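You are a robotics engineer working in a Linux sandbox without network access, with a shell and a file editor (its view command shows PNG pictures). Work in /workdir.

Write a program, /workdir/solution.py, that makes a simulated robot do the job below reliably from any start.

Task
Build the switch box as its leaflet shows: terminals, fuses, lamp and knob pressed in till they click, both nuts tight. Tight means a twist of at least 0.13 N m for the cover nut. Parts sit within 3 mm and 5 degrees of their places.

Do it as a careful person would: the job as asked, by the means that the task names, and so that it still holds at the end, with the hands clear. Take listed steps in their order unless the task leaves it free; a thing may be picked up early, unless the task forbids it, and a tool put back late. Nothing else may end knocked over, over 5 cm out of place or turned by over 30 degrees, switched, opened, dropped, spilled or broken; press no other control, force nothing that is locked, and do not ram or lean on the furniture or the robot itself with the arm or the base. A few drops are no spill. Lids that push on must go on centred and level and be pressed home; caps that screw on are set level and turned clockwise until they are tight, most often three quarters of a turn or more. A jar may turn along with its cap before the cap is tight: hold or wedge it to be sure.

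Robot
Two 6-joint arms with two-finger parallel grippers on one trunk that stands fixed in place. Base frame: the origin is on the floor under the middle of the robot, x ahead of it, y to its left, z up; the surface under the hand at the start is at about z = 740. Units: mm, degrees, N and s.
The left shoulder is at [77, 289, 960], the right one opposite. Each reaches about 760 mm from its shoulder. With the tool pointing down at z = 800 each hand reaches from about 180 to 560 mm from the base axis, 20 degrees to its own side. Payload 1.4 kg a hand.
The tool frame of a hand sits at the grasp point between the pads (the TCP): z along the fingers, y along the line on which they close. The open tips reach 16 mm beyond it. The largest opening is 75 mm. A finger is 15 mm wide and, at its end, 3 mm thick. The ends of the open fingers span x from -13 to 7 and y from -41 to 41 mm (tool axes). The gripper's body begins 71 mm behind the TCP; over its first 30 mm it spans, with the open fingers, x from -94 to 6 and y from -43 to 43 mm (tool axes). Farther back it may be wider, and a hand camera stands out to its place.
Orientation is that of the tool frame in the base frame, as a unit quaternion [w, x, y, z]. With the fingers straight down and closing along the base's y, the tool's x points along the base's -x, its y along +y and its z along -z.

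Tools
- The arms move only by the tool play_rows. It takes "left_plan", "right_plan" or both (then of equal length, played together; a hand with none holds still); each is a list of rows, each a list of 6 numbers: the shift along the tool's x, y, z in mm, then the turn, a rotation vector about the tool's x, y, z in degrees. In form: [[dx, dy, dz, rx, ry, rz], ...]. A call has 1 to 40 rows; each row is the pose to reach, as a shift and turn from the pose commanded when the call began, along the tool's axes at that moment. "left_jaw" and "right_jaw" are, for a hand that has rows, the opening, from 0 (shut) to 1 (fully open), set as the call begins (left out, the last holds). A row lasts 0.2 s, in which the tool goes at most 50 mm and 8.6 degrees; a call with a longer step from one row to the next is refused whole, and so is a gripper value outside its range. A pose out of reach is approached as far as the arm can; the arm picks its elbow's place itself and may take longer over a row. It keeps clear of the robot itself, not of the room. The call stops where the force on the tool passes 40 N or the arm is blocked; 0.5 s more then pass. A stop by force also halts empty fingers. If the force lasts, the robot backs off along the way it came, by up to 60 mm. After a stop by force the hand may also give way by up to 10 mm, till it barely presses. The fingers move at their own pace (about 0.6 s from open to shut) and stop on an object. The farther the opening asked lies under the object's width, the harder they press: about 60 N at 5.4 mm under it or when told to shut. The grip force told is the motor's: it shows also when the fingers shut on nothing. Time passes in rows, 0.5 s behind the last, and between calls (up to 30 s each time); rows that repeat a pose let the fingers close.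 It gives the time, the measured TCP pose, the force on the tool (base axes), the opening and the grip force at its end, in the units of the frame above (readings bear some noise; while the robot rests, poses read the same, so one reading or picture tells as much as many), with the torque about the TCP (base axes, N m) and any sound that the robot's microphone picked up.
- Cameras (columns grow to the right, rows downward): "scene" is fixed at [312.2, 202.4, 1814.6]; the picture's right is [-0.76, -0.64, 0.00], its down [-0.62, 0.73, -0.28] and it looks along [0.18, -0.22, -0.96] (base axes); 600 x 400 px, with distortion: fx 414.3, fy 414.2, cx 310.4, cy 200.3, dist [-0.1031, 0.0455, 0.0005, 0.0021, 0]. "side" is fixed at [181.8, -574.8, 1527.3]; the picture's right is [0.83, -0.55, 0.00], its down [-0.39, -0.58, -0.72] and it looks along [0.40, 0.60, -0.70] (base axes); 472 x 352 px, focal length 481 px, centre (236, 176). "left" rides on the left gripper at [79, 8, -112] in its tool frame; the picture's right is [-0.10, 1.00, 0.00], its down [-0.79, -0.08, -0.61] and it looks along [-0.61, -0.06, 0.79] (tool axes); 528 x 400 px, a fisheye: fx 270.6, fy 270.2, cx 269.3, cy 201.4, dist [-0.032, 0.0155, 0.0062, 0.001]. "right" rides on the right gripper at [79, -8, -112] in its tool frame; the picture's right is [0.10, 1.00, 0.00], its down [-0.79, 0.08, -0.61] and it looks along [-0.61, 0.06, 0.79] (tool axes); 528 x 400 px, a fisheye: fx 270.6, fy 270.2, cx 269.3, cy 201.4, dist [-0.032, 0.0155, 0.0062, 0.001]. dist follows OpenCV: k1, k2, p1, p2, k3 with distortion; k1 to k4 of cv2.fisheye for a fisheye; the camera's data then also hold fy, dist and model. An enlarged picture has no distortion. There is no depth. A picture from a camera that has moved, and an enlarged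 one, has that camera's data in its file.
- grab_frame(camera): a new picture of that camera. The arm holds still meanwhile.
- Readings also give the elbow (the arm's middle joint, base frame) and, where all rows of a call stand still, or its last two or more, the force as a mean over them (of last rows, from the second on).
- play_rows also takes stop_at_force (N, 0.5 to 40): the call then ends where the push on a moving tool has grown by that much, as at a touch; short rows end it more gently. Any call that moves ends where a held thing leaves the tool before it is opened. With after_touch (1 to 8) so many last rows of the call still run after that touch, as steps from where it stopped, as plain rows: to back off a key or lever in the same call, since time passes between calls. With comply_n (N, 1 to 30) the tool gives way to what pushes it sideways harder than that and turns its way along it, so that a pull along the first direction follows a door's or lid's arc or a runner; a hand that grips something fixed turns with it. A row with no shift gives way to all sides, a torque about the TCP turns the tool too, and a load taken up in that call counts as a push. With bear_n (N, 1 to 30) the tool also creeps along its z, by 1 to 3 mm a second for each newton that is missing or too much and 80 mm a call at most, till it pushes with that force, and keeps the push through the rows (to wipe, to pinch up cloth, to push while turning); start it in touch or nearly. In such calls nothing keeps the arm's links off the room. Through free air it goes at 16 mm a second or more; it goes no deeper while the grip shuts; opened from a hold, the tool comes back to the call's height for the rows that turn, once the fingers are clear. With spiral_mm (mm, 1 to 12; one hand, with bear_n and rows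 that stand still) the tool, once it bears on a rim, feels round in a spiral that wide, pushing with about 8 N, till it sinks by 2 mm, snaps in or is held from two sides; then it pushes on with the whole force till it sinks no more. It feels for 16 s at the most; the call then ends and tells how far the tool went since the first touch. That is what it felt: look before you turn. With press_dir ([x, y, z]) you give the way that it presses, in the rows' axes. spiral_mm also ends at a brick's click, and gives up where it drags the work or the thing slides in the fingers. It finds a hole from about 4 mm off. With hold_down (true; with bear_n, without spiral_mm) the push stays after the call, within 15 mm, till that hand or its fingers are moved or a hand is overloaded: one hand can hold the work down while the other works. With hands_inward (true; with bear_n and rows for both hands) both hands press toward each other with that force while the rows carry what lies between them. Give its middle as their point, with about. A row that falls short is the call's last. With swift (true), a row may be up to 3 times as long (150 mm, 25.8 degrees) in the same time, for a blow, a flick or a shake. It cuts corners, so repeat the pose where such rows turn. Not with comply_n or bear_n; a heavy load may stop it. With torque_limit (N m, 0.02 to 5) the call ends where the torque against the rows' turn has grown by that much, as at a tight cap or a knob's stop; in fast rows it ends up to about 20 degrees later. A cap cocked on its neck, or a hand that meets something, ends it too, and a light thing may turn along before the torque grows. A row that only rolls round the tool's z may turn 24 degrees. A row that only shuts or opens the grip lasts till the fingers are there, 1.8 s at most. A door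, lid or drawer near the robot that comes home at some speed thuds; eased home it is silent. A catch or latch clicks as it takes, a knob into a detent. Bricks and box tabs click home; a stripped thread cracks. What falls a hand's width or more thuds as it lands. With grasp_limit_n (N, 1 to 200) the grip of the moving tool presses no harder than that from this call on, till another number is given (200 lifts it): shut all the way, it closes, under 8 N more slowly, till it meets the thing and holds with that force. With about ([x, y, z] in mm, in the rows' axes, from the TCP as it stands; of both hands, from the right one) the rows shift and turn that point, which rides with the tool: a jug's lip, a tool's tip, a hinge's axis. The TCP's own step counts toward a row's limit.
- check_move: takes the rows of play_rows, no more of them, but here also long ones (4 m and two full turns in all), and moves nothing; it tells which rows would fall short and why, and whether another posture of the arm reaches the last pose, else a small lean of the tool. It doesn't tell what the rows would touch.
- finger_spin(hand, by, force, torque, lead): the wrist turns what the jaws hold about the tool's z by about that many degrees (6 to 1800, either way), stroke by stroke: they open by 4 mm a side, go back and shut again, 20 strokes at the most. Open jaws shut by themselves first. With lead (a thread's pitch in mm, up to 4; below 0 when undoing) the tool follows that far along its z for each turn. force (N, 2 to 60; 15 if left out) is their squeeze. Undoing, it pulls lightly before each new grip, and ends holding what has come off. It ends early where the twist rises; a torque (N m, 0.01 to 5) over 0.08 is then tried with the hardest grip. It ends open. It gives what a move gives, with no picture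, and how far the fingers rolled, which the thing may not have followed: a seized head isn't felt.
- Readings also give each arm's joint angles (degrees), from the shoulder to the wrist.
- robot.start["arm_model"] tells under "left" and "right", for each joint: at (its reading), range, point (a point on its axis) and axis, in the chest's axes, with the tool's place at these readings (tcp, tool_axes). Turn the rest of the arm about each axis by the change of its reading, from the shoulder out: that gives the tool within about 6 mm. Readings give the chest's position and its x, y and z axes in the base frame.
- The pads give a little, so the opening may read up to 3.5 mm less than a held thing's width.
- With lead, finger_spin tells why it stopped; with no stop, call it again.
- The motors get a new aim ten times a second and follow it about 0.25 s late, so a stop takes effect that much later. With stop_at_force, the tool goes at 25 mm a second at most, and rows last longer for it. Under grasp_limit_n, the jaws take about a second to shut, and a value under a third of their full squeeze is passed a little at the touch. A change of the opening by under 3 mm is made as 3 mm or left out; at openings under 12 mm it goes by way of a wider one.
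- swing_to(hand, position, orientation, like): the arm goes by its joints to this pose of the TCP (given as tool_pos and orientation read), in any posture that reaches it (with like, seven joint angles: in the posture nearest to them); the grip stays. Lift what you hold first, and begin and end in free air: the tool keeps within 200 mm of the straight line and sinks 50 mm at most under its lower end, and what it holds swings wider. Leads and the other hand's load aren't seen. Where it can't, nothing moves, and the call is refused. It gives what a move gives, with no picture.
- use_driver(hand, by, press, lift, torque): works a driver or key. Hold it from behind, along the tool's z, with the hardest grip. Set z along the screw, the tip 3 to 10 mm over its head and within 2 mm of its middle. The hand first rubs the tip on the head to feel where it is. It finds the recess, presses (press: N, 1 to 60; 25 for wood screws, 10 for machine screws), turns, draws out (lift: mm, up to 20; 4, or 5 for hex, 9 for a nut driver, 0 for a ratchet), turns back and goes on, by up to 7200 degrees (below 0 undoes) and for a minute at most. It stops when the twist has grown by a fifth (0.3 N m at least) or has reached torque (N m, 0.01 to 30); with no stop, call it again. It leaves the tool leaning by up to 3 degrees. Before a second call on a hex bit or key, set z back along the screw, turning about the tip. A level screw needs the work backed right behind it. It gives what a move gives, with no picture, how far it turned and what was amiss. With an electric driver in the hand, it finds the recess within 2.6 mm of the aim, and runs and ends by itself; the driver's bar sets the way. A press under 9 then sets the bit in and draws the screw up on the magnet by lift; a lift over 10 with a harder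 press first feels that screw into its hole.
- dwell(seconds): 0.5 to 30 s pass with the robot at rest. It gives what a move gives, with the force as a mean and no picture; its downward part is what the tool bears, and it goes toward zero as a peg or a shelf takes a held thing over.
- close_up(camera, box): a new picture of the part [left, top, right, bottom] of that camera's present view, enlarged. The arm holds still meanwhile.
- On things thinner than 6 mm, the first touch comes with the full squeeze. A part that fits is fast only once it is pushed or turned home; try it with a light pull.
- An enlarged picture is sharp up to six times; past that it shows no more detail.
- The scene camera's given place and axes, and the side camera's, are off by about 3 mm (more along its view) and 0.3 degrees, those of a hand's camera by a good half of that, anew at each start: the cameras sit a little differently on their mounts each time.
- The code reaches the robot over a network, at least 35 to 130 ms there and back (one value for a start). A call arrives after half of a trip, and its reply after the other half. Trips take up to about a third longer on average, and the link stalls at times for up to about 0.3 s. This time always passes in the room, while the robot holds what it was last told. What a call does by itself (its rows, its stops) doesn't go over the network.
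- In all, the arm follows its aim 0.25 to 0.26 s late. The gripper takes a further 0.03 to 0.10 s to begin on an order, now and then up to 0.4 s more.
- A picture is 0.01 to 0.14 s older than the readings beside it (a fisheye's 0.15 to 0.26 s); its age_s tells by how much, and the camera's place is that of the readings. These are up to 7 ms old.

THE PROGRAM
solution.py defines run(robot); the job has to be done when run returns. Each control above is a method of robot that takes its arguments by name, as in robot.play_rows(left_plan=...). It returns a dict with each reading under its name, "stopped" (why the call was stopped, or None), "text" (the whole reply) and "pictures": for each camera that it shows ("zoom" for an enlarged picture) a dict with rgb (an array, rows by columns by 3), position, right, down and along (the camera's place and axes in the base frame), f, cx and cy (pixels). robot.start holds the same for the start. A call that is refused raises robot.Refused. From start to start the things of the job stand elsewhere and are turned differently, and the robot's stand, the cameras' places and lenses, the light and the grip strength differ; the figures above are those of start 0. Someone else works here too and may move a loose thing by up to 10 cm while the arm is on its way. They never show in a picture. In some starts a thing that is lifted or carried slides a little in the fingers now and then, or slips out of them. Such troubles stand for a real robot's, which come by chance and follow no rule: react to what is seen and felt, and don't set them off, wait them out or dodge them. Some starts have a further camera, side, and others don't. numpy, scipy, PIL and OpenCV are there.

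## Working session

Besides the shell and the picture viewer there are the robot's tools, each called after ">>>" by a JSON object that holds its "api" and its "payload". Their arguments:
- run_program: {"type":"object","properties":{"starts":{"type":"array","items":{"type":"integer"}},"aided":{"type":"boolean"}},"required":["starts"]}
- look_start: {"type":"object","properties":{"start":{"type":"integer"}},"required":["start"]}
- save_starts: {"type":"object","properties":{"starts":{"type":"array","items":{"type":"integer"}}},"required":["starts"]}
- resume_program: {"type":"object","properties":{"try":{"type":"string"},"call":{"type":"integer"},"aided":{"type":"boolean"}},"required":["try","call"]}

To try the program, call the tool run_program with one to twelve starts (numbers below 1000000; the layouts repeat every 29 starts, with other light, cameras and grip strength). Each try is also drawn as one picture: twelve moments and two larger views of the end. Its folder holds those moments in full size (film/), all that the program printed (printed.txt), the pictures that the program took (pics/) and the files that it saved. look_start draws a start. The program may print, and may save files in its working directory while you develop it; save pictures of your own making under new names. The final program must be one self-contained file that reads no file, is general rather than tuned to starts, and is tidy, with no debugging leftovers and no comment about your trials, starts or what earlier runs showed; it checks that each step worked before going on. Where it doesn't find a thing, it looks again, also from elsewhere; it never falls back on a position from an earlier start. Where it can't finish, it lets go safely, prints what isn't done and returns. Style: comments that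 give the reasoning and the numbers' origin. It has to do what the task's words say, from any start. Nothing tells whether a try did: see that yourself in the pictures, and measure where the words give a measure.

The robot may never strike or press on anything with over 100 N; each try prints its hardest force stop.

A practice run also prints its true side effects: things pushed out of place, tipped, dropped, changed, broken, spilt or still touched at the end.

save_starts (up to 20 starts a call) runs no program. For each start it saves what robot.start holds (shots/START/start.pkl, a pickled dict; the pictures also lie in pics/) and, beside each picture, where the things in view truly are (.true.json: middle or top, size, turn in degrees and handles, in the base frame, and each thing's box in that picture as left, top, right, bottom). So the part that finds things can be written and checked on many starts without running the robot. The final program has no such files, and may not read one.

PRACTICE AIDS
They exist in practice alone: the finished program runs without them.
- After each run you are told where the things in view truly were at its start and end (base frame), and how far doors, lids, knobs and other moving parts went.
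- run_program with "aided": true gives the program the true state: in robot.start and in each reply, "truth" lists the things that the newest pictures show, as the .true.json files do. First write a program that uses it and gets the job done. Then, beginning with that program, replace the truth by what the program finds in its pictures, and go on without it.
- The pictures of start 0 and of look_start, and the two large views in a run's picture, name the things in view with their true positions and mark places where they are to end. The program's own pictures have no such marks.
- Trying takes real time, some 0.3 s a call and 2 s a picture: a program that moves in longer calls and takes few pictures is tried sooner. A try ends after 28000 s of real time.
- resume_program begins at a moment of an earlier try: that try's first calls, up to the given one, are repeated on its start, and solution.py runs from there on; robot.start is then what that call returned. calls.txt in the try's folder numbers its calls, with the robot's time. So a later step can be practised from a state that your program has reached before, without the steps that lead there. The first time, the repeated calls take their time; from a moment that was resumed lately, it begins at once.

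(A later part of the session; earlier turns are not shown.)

View /workdir/runs/068_start290/film.png

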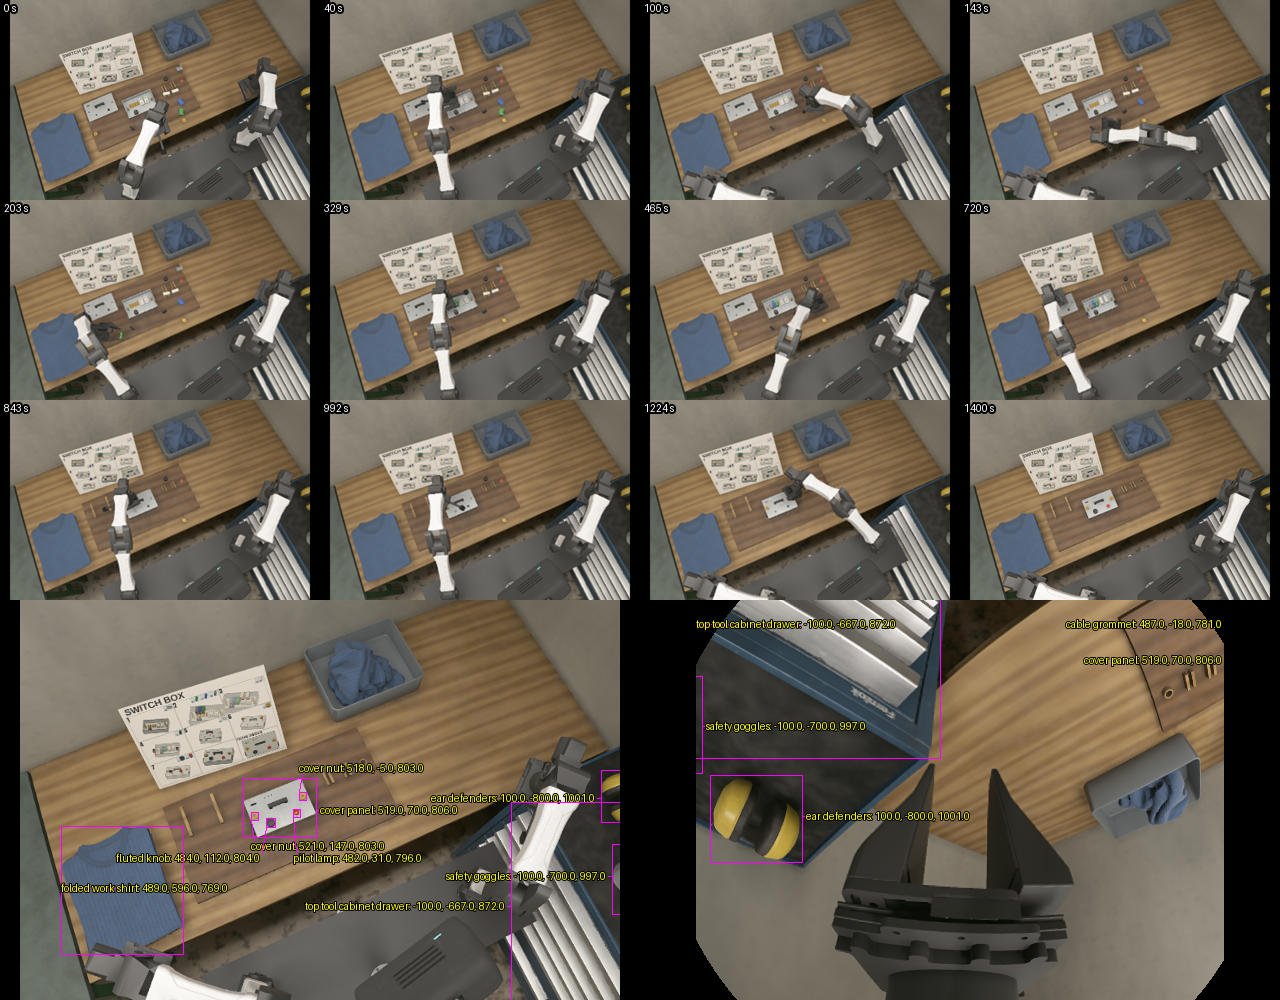

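>>> {"api": "run_program", "payload": {"starts": [297,298,299,300,301,302,303,304,305,306]}}

```text
start 297: the program ran to its end; ended at 1466 s after 725 calls; force stops 0; side effects: none; picture: runs/069_start297/film.png
truly, at the start (base frame, mm): cable grommet middle [420.0, -89.0, 765.0], turned 88.0 degrees; cable grommet middle [610.0, -25.0, 765.0], turned -106.0 degrees; cover panel middle [606.0, 195.0, 776.0], turned -90.0 degrees; grey terminal middle [632.0, -354.0, 759.0], turned 170.0 degrees; blue terminal middle [333.0, -273.0, 747.0], turned -78.0 degrees; green terminal middle [441.0, -193.0, 759.0], turned -173.0 degrees; fuse carrier middle [396.0, -194.0, 761.0], turned 39.0 degrees; cover nut middle [449.0, 274.0, 759.0], turned -145.0 degrees; fuse carrier middle [603.0, -259.0, 761.0], turned 111.0 degrees; cover nut middle [345.0, -189.0, 747.0], turned 87.0 degrees; pilot lamp middle [556.0, -325.0, 768.0], turned 90.0 degrees; fluted knob middle [488.0, -200.0, 760.0], turned 90.0 degrees; switch box middle [521.0, -30.0, 781.0], turned -90.0 degrees; assembly board middle [521.0, -30.0, 752.0], turned -90.0 degrees
truly, at the end (base frame, mm): cable grommet middle [492.0, -117.0, 781.0], turned 89.0 degrees; cable grommet middle [495.0, 63.0, 781.0], turned -91.0 degrees; cover panel middle [524.0, -27.0, 806.0], turned -91.0 degrees; grey terminal middle [540.0, 22.0, 771.0], turned -91.0 degrees; blue terminal middle [540.0, 5.0, 771.0], turned -92.0 degrees; green terminal middle [540.0, -12.0, 771.0], turned -92.0 degrees; fuse carrier middle [539.0, -44.0, 774.0], turned -91.0 degrees; cover nut middle [525.0, 49.0, 803.0], turned -95.0 degrees; fuse carrier middle [539.0, -74.0, 774.0], turned -91.0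 degrees; cover nut middle [522.0, -103.0, 803.0], turned 112.0 degrees; pilot lamp middle [487.0, -66.0, 796.0], turned 127.0 degrees; fluted knob middle [488.0, 13.0, 804.0], turned -60.0 degrees; ear defenders middle [100.0, -900.0, 1001.0], turned 170.0 degrees; folded work shirt middle [490.0, 496.0, 769.0], turned -89.0 degrees; safety goggles middle [-100.0, -800.0, 997.0], turned -170.0 degrees; folded work shirt middle [507.0, 501.0, 749.0], turned -91.0 degrees
green terminal: the green terminal is not where it was
The switch box is built.

start 298: the program ran to its end; ended at 1298 s after 664 calls; force stops 0; side effects: none; picture: runs/069_start298/film.png
truly, at the start (base frame, mm): cable grommet middle [383.0, 231.0, 765.0], turned 41.0 degrees; cable grommet middle [634.0, 95.0, 765.0], turned -50.0 degrees; cover panel middle [606.0, 245.0, 776.0], turned -90.0 degrees; grey terminal middle [626.0, -233.0, 759.0], turned -145.0 degrees; blue terminal middle [511.0, -126.0, 759.0], turned -61.0 degrees; green terminal middle [328.0, -192.0, 747.0], turned -4.0 degrees; fuse carrier middle [373.0, -182.0, 761.0], turned -177.0 degrees; cover nut middle [451.0, 281.0, 759.0], turned 18.0 degrees; fuse carrier middle [556.0, -215.0, 768.0], turned -90.0 degrees; cover nut middle [417.0, -132.0, 759.0], turned -164.0 degrees; pilot lamp middle [556.0, -275.0, 768.0], turned 90.0 degrees; fluted knob middle [329.0, -138.0, 748.0], turned -111.0 degrees; switch box middle [521.0, 20.0, 781.0], turned -90.0 degrees; assembly board middle [521.0, 20.0, 752.0], turned -90.0 degrees
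truly, at the end (base frame, mm): cable grommet middle [487.0, -71.0, 781.0], turned 89.0 degrees; cable grommet middle [490.0, 109.0, 781.0], turned -91.0 degrees; cover panel middle [518.0, 18.0, 806.0], turned -91.0 degrees; grey terminal middle [535.0, 68.0, 771.0], turned 89.0 degrees; blue terminal middle [535.0, 51.0, 771.0], turned 89.0 degrees; green terminal middle [535.0, 34.0, 771.0], turned -91.0 degrees; fuse carrier middle [533.0, -28.0, 774.0], turned -91.0 degrees; cover nut middle [520.0, 95.0, 803.0], turned 30.0 degrees; fuse carrier middle [534.0, 2.0, 774.0], turned -91.0 degrees; cover nut middle [517.0, -57.0, 803.0], turned 108.0 degrees; pilot lamp middle [481.0, -21.0, 796.0], turned 104.0 degrees; fluted knob middle [483.0, 59.0, 804.0], turned 128.0 degrees; ear defenders middle [100.0, -850.0, 1001.0], turned 170.0 degrees; safety goggles middle [-100.0, -750.0, 997.0], turned -170.0 degrees; folded work shirt middle [490.0, 546.0, 769.0], turned -89.0 degrees; folded work shirt middle [507.0, 551.0, 749.0], turned -91.0 degrees
truly, parts that move: top tool cabinet drawer slides from 0 (shut) to 375 (open) mm: 0 at the start, 0 to 0 on the way, 0 at the end
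The switch box is built.

start 299: the program ran to its end; ended at 1499 s after 735 calls; force stops 0; side effects: none; picture: runs/069_start299/film.png
truly, at the start (base frame, mm): cable grommet middle [415.0, 149.0, 765.0], turned -90.0 degrees; cable grommet middle [406.0, -5.0, 765.0], turned -62.0 degrees; cover panel middle [606.0, 195.0, 776.0], turned -90.0 degrees; grey terminal middle [615.0, -375.0, 747.0], turned 91.0 degrees; blue terminal middle [370.0, -255.0, 759.0], turned -180.0 degrees; green terminal middle [434.0, -237.0, 759.0], turned -60.0 degrees; fuse carrier middle [330.0, -172.0, 749.0], turned 23.0 degrees; cover nut middle [474.0, 294.0, 759.0], turned -53.0 degrees; fuse carrier middle [551.0, -233.0, 761.0], turned -80.0 degrees; cover nut middle [371.0, -180.0, 759.0], turned 99.0 degrees; pilot lamp middle [556.0, -325.0, 768.0], turned 90.0 degrees; fluted knob middle [617.0, -223.0, 760.0], turned 87.0 degrees; folded work shirt middle [490.0, 496.0, 769.0], turned -89.0 degrees; folded work shirt middle [507.0, 501.0, 749.0], turned -91.0 degrees; ear defenders middle [100.0, -900.0, 1001.0], turned 170.0 degrees; top tool cabinet drawer middle [-100.0, -767.0, 872.0], slid to 0.0 (shut 0.0, open 375.0)
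truly, at the end (base frame, mm): cable grommet middle [489.0, -120.0, 781.0], turned -91.0 degrees; cable grommet middle [492.0, 59.0, 781.0], turned -91.0 degrees; cover panel middle [521.0, -32.0, 806.0], turned -91.0 degrees; grey terminal middle [538.0, 18.0, 771.0], turned -91.0 degrees; blue terminal middle [537.0, 1.0, 771.0], turned 88.0 degrees; green terminal middle [537.0, -16.0, 771.0], turned -91.0 degrees; fuse carrier middle [535.0, -78.0, 774.0], turned -91.0 degrees; cover nut middle [522.0, 44.0, 803.0], turned -5.0 degrees; fuse carrier middle [536.0, -48.0, 774.0], turned -91.0 degrees; cover nut middle [519.0, -107.0, 803.0], turned 29.0 degrees; pilot lamp middle [484.0, -71.0, 796.0], turned 127.0 degrees; fluted knob middle [485.0, 9.0, 804.0], turned 85.0 degrees; folded work shirt middle [490.0, 496.0, 769.0], turned -89.0 degrees; ear defenders middle [100.0, -900.0, 1001.0], turned 170.0 degrees; folded work shirt middle [507.0, 501.0, 749.0], turned -91.0 degrees; safety goggles middle [-100.0, -800.0, 997.0], turned -170.0 degrees
truly, parts that move: top tool cabinet drawer slides from 0 (shut) to 375 (open) mm: 0 at the start, 0 to 0 on the way, 0 at the end
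green terminal: the fingers do not get the green terminal
grey terminal: the grey terminal had to be shoved into the open
The switch box is built.

start 300: the program ran to its end; ended at 1477 s after 732 calls; force stops 0; side effects: none; picture: runs/069_start300/film.png
truly, at the start (base frame, mm): cable grommet middle [422.0, 190.0, 765.0], turned -15.0 degrees; cable grommet middle [365.0, 220.0, 765.0], turned 14.0 degrees; cover panel middle [606.0, 345.0, 776.0], turned -90.0 degrees; grey terminal middle [654.0, -108.0, 759.0], turned 179.0 degrees; blue terminal middle [338.0, -103.0, 747.0], turned 40.0 degrees; green terminal middle [422.0, -113.0, 759.0], turned -105.0 degrees; fuse carrier middle [503.0, -104.0, 761.0], turned 155.0 degrees; cover nut middle [444.0, 465.0, 751.0], turned -1.0 degrees; fuse carrier middle [600.0, -89.0, 761.0], turned 91.0 degrees; cover nut middle [403.0, -21.0, 759.0], turned 104.0 degrees; pilot lamp middle [556.0, -175.0, 768.0], turned 90.0 degrees; fluted knob middle [459.0, -61.0, 760.0], turned 97.0 degrees; switch box middle [521.0, 120.0, 781.0], turned -90.0 degrees; assembly board middle [521.0, 120.0, 752.0], turned -90.0 degrees
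truly, at the end (base frame, mm): cable grommet middle [490.0, 211.0, 781.0], turned -89.0 degrees; cable grommet middle [492.0, 31.0, 781.0], turned 91.0 degrees; cover panel middle [522.0, 121.0, 806.0], turned -89.0 degrees; grey terminal middle [537.0, 171.0, 771.0], turned -90.0 degrees; blue terminal middle [537.0, 154.0, 771.0], turned -90.0 degrees; green terminal middle [537.0, 137.0, 771.0], turned -89.0 degrees; fuse carrier middle [537.0, 75.0, 774.0], turned -89.0 degrees; cover nut middle [522.0, 45.0, 803.0], turned -54.0 degrees; fuse carrier middle [538.0, 105.0, 774.0], turned -89.0 degrees; cover nut middle [521.0, 197.0, 803.0], turned 16.0 degrees; pilot lamp middle [486.0, 81.0, 796.0], turned 38.0 degrees; fluted knob middle [485.0, 161.0, 804.0], turned 127.0 degrees; ear defenders middle [100.0, -750.0, 1001.0], turned 170.0 degrees; safety goggles middle [-100.0, -650.0, 997.0], turned -170.0 degrees; top tool cabinet drawer middle [-100.0, -617.0, 872.0], slid to 0.0 (shut 0.0, open 375.0); second tool cabinet drawer middle [-100.0, -617.0, 779.0], slid to 0.0 (shut 0.0, open 375.0)
truly, parts that move: top tool cabinet drawer slides from 0 (shut) to 375 (open) mm: 0 at the start, 0 to 0 on the way, 0 at the end; second tool cabinet drawer slides from 0 (shut) to 375 (open) mm: 0 at the start, 0 to 0 on the way, 0 at the end
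blue terminal: the fingers meet something at the blue terminal
The switch box is built.

start 301: the program ran to its end; ended at 1301 s after 667 calls; force stops 0; side effects: none; picture: runs/069_start301/film.png
truly, at the start (base frame, mm): cable grommet middle [345.0, 150.0, 753.0], turned 118.0 degrees; cable grommet middle [661.0, -8.0, 765.0], turned -64.0 degrees; cover panel middle [606.0, 345.0, 776.0], turned -90.0 degrees; grey terminal middle [485.0, -151.0, 759.0], turned 29.0 degrees; blue terminal middle [421.0, -120.0, 766.0], turned -90.0 degrees; green terminal middle [507.0, -25.0, 759.0], turned -178.0 degrees; fuse carrier middle [567.0, -88.0, 761.0], turned -82.0 degrees; cover nut middle [447.0, 395.0, 759.0], turned -27.0 degrees; fuse carrier middle [327.0, -57.0, 749.0], turned -67.0 degrees; cover nut middle [429.0, -63.0, 759.0], turned -45.0 degrees; pilot lamp middle [556.0, -175.0, 768.0], turned 90.0 degrees; fluted knob middle [362.0, -111.0, 760.0], turned -46.0 degrees; switch box middle [521.0, 120.0, 781.0], turned -90.0 degrees; assembly board middle [521.0, 120.0, 752.0], turned -90.0 degrees
truly, at the end (base frame, mm): cable grommet middle [491.0, 210.0, 781.0], turned 91.0 degrees; cable grommet middle [494.0, 30.0, 781.0], turned -89.0 degrees; cover panel middle [523.0, 119.0, 806.0], turned -89.0 degrees; grey terminal middle [538.0, 170.0, 771.0], turned -89.0 degrees; blue terminal middle [538.0, 153.0, 771.0], turned -89.0 degrees; green terminal middle [539.0, 136.0, 771.0], turned -89.0 degrees; fuse carrier middle [539.0, 104.0, 774.0], turned -89.0 degrees; cover nut middle [521.0, 196.0, 803.0], turned 49.0 degrees; fuse carrier middle [539.0, 74.0, 774.0], turned -89.0 degrees; cover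 nut middle [525.0, 44.0, 803.0], turned -97.0 degrees; pilot lamp middle [488.0, 79.0, 796.0], turned 173.0 degrees; fluted knob middle [486.0, 159.0, 804.0], turned 0.0 degrees; ear defenders middle [100.0, -750.0, 1001.0], turned 170.0 degrees; safety goggles middle [-100.0, -650.0, 997.0], turned -170.0 degrees; top tool cabinet drawer middle [-100.0, -617.0, 872.0], slid to 0.0 (shut 0.0, open 375.0); second tool cabinet drawer middle [-100.0, -617.0, 779.0], slid to 0.0 (shut 0.0, open 375.0)
truly, parts that move: top tool cabinet drawer slides from 0 (shut) to 375 (open) mm: 0 at the start, 0 to 0 on the way, 0 at the end; second tool cabinet drawer slides from 0 (shut) to 375 (open) mm: 0 at the start, 0 to 0 on the way, 0 at the end
The switch box is built.

start 302: the program ran to its end; ended at 1520 s after 767 calls; force stops 0; side effects: none; picture: runs/069_start302/film.png
truly, at the start (base frame, mm): cable grommet middle [634.0, -111.0, 765.0], turned 175.0 degrees; cable grommet middle [344.0, -28.0, 758.0], turned -91.0 degrees; cover panel middle [606.0, 145.0, 776.0], turned -90.0 degrees; grey terminal middle [611.0, -376.0, 759.0], turned 9.0 degrees; blue terminal middle [498.0, -232.0, 759.0], turned 37.0 degrees; green terminal middle [422.0, -228.0, 759.0], turned 179.0 degrees; fuse carrier middle [556.0, -255.0, 768.0], turned -90.0 degrees; cover nut middle [487.0, 184.0, 759.0], turned 156.0 degrees; fuse carrier middle [556.0, -315.0, 768.0], turned -90.0 degrees; cover nut middle [439.0, -281.0, 759.0], turned -163.0 degrees; pilot lamp middle [556.0, -375.0, 768.0], turned 90.0 degrees; fluted knob middle [351.0, -277.0, 754.0], turned -164.0 degrees; switch box middle [521.0, -80.0, 781.0], turned -90.0 degrees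; assembly board middle [521.0, -80.0, 752.0], turned -90.0 degrees
truly, at the end (base frame, mm): cable grommet middle [489.0, -167.0, 781.0], turned 90.0 degrees; cable grommet middle [489.0, 13.0, 781.0], turned 90.0 degrees; cover panel middle [520.0, -77.0, 806.0], turned -90.0 degrees; grey terminal middle [535.0, -27.0, 771.0], turned -90.0 degrees; blue terminal middle [535.0, -44.0, 771.0], turned -90.0 degrees; green terminal middle [535.0, -61.0, 771.0], turned -90.0 degrees; fuse carrier middle [536.0, -93.0, 774.0], turned -90.0 degrees; cover nut middle [519.0, -1.0, 803.0], turned 123.0 degrees; fuse carrier middle [535.0, -123.0, 774.0], turned -90.0 degrees; cover nut middle [520.0, -153.0, 803.0], turned 106.0 degrees; pilot lamp middle [483.0, -116.0, 796.0], turned -98.0 degrees; fluted knob middle [483.0, -38.0, 804.0], turned 149.0 degrees; folded work shirt middle [490.0, 446.0, 769.0], turned -89.0 degrees; folded work shirt middle [507.0, 451.0, 749.0], turned -91.0 degrees
green terminal: the fingers do not get the green terminal
The switch box is built.

start 303: the program ran to its end; ended at 1448 s after 723 calls; force stops 0; side effects: none; picture: runs/069_start303/film.png
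truly, at the start (base frame, mm): cable grommet middle [512.0, 200.0, 765.0], turned -105.0 degrees; cable grommet middle [393.0, 314.0, 765.0], turned -81.0 degrees; cover panel middle [606.0, 295.0, 776.0], turned -90.0 degrees; grey terminal middle [626.0, -273.0, 754.0], turned -92.0 degrees; blue terminal middle [326.0, -131.0, 747.0], turned -39.0 degrees; green terminal middle [419.0, -77.0, 759.0], turned -52.0 degrees; fuse carrier middle [541.0, -134.0, 761.0], turned 86.0 degrees; cover nut middle [456.0, 341.0, 759.0], turned -177.0 degrees; fuse carrier middle [510.0, -86.0, 761.0], turned -163.0 degrees; cover nut middle [371.0, -121.0, 759.0], turned -6.0 degrees; pilot lamp middle [556.0, -225.0, 768.0], turned 90.0 degrees; fluted knob middle [606.0, -92.0, 760.0], turned 101.0 degrees; switch box middle [521.0, 70.0, 781.0], turned -90.0 degrees; assembly board middle [521.0, 70.0, 752.0], turned -90.0 degrees
truly, at the end (base frame, mm): cable grommet middle [490.0, 160.0, 781.0], turned -89.0 degrees; cable grommet middle [493.0, -20.0, 781.0], turned -89.0 degrees; cover panel middle [522.0, 70.0, 806.0], turned -89.0 degrees; grey terminal middle [537.0, 121.0, 771.0], turned 90.0 degrees; blue terminal middle [537.0, 104.0, 771.0], turned -89.0 degrees; green terminal middle [538.0, 87.0, 771.0], turned -90.0 degrees; fuse carrier middle [538.0, 25.0, 774.0], turned -89.0 degrees; cover nut middle [521.0, 146.0, 803.0], turned -109.0 degrees; fuse carrier middle [538.0, 55.0, 774.0], turned -89.0 degrees; cover nut middle [523.0, -6.0, 803.0], turned -72.0 degrees; pilot lamp middle [486.0, 29.0, 796.0], turned 22.0 degrees; fluted knob middle [485.0, 110.0, 804.0], turned 102.0 degrees; ear defenders middle [100.0, -800.0, 1001.0], turned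 170.0 degrees; safety goggles middle [-100.0, -700.0, 997.0], turned -170.0 degrees; top tool cabinet drawer middle [-100.0, -667.0, 872.0], slid to 0.0 (shut 0.0, open 375.0); folded work shirt middle [490.0, 596.0, 769.0], turned -89.0 degrees
truly, parts that move: top tool cabinet drawer slides from 0 (shut) to 375 (open) mm: 0 at the start, 0 to 0 on the way, 0 at the end
grey terminal: the grey terminal had to be shoved into the open
The switch box is built.

start 304: the program ran to its end; ended at 1325 s after 648 calls; force stops 0; side effects: none; picture: runs/069_start304/film.png
truly, at the start (base frame, mm): cable grommet middle [503.0, 244.0, 765.0], turned -134.0 degrees; cable grommet middle [628.0, 103.0, 765.0], turned 74.0 degrees; cover panel middle [606.0, 345.0, 776.0], turned -90.0 degrees; grey terminal middle [356.0, -196.0, 757.0], turned 180.0 degrees; blue terminal middle [409.0, -110.0, 759.0], turned -42.0 degrees; green terminal middle [335.0, -20.0, 747.0], turned 24.0 degrees; fuse carrier middle [556.0, -55.0, 768.0], turned -90.0 degrees; cover nut middle [462.0, 432.0, 759.0], turned 172.0 degrees; fuse carrier middle [619.0, -116.0, 761.0], turned 162.0 degrees; cover nut middle [436.0, -38.0, 759.0], turned 100.0 degrees; pilot lamp middle [556.0, -175.0, 768.0], turned 90.0 degrees; fluted knob middle [461.0, -86.0, 760.0], turned 12.0 degrees; switch box middle [521.0, 120.0, 781.0], turned -90.0 degrees; assembly board middle [521.0, 120.0, 752.0], turned -90.0 degrees
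truly, at the end (base frame, mm): cable grommet middle [493.0, 208.0, 781.0], turned -89.0 degrees; cable grommet middle [496.0, 27.0, 781.0], turned 91.0 degrees; cover panel middle [524.0, 117.0, 806.0], turned -89.0 degrees; grey terminal middle [540.0, 169.0, 771.0], turned -88.0 degrees; blue terminal middle [540.0, 152.0, 771.0], turned -89.0 degrees; green terminal middle [540.0, 135.0, 771.0], turned -89.0 degrees; fuse carrier middle [540.0, 103.0, 774.0], turned -89.0 degrees; cover nut middle [523.0, 194.0, 803.0], turned -129.0 degrees; fuse carrier middle [541.0, 73.0, 774.0], turned -89.0 degrees; cover nut middle [526.0, 42.0, 803.0], turned 27.0 degrees; pilot lamp middle [489.0, 77.0, 796.0], turned 53.0 degrees; fluted knob middle [488.0, 158.0, 804.0], turned 72.0 degrees; ear defenders middle [100.0, -750.0, 1001.0], turned 170.0 degrees; safety goggles middle [-100.0, -650.0, 997.0], turned -170.0 degrees; top tool cabinet drawer middle [-100.0, -617.0, 872.0], slid to 0.0 (shut 0.0, open 375.0); second tool cabinet drawer middle [-100.0, -617.0, 779.0], slid to 0.0 (shut 0.0, open 375.0)
truly, parts that move: top tool cabinet drawer slides from 0 (shut) to 375 (open) mm: 0 at the start, 0 to 0 on the way, 0 at the end; second tool cabinet drawer slides from 0 (shut) to 375 (open) mm: 0 at the start, 0 to 0 on the way, 0 at the end
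The switch box is built.

start 305: the program ran to its end; ended at 1391 s after 691 calls; force stops 0; side effects: none; picture: runs/069_start305/film.png
truly, at the start (base frame, mm): cable grommet middle [382.0, 218.0, 765.0], turned 14.0 degrees; cable grommet middle [410.0, -60.0, 765.0], turned -151.0 degrees; cover panel middle [606.0, 245.0, 776.0], turned -90.0 degrees; grey terminal middle [356.0, -254.0, 757.0], turned 180.0 degrees; blue terminal middle [375.0, -197.0, 759.0], turned 69.0 degrees; green terminal middle [345.0, -129.0, 754.0], turned -180.0 degrees; fuse carrier middle [604.0, -134.0, 761.0], turned 88.0 degrees; cover nut middle [448.0, 295.0, 759.0], turned 179.0 degrees; fuse carrier middle [556.0, -215.0, 768.0], turned -90.0 degrees; cover nut middle [325.0, -214.0, 747.0], turned -152.0 degrees; pilot lamp middle [556.0, -275.0, 768.0], turned 90.0 degrees; fluted knob middle [489.0, -200.0, 760.0], turned -165.0 degrees; switch box middle [521.0, 20.0, 781.0], turned -90.0 degrees; assembly board middle [521.0, 20.0, 752.0], turned -90.0 degrees
truly, at the end (base frame, mm): cable grommet middle [491.0, 112.0, 781.0], turned 89.0 degrees; cable grommet middle [488.0, -69.0, 781.0], turned 89.0 degrees; cover panel middle [519.0, 21.0, 806.0], turned -91.0 degrees; grey terminal middle [536.0, 71.0, 771.0], turned 88.0 degrees; blue terminal middle [536.0, 54.0, 771.0], turned 89.0 degrees; green terminal middle [536.0, 37.0, 771.0], turned 89.0 degrees; fuse carrier middle [535.0, 5.0, 774.0], turned -91.0 degrees; cover nut middle [521.0, 97.0, 803.0], turned 67.0 degrees; fuse carrier middle [534.0, -25.0, 774.0], turned -91.0 degrees; cover nut middle [519.0, -55.0, 803.0], turned 159.0 degrees; pilot lamp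 middle [482.0, -19.0, 796.0], turned 112.0 degrees; fluted knob middle [484.0, 61.0, 804.0], turned 133.0 degrees; ear defenders middle [100.0, -850.0, 1001.0], turned 170.0 degrees; safety goggles middle [-100.0, -750.0, 997.0], turned -170.0 degrees; folded work shirt middle [490.0, 546.0, 769.0], turned -89.0 degrees; top tool cabinet drawer middle [-100.0, -717.0, 872.0], slid to 0.0 (shut 0.0, open 375.0)
truly, parts that move: top tool cabinet drawer slides from 0 (shut) to 375 (open) mm: 0 at the start, 0 to 0 on the way, 0 at the end
blue terminal: the fingers meet something at the blue terminal
grey terminal: the fingers meet something at the grey terminal
The switch box is built.

start 306: the program ran to its end; ended at 1492 s after 742 calls; force stops 0; side effects: none; picture: runs/069_start306/film.png
truly, at the start (base frame, mm): cable grommet middle [390.0, 130.0, 765.0], turned -11.0 degrees; cable grommet middle [346.0, 182.0, 758.0], turned 82.0 degrees; cover panel middle [606.0, 345.0, 776.0], turned -90.0 degrees; grey terminal middle [648.0, -219.0, 756.0], turned -90.0 degrees; blue terminal middle [345.0, -66.0, 754.0], turned 180.0 degrees; green terminal middle [407.0, -31.0, 759.0], turned -147.0 degrees; fuse carrier middle [607.0, -43.0, 761.0], turned 59.0 degrees; cover nut middle [420.0, 389.0, 759.0], turned 87.0 degrees; fuse carrier middle [556.0, -115.0, 768.0], turned -90.0 degrees; cover nut middle [491.0, -115.0, 759.0], turned 90.0 degrees; pilot lamp middle [556.0, -175.0, 768.0], turned 90.0 degrees; fluted knob middle [492.0, -31.0, 760.0], turned 173.0 degrees; switch box middle [521.0, 120.0, 781.0], turned -90.0 degrees; assembly board middle [521.0, 120.0, 752.0], turned -90.0 degrees
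truly, at the end (base frame, mm): cable grommet middle [491.0, 208.0, 781.0], turned 91.0 degrees; cable grommet middle [495.0, 28.0, 781.0], turned -89.0 degrees; cover panel middle [524.0, 118.0, 806.0], turned -89.0 degrees; grey terminal middle [538.0, 169.0, 771.0], turned -89.0 degrees; blue terminal middle [539.0, 152.0, 771.0], turned -89.0 degrees; green terminal middle [539.0, 135.0, 771.0], turned -88.0 degrees; fuse carrier middle [539.0, 103.0, 774.0], turned -89.0 degrees; cover nut middle [521.0, 195.0, 803.0], turned 72.0 degrees; fuse carrier middle [540.0, 73.0, 774.0], turned -89.0 degrees; cover nut middle [525.0, 43.0, 803.0], turned 84.0 degrees; pilot lamp middle [489.0, 77.0, 796.0], turned 23.0 degrees; fluted knob middle [486.0, 158.0, 804.0], turned 130.0 degrees; ear defenders middle [100.0, -750.0, 1001.0], turned 170.0 degrees; safety goggles middle [-100.0, -650.0, 997.0], turned -170.0 degrees; top tool cabinet drawer middle [-100.0, -617.0, 872.0], slid to 0.0 (shut 0.0, open 375.0); second tool cabinet drawer middle [-100.0, -617.0, 779.0], slid to 0.0 (shut 0.0, open 375.0)
truly, parts that move: top tool cabinet drawer slides from 0 (shut) to 375 (open) mm: 0 at the start, 0 to 0 on the way, 0 at the end; second tool cabinet drawer slides from 0 (shut) to 375 (open) mm: 0 at the start, 0 to 0 on the way, 0 at the end
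grey terminal: the grey terminal had to be shoved into the open
The switch box is built.
```

```bash
cd /workdir; cmp solution.py good/v6.py
```

```text
(no output)
```

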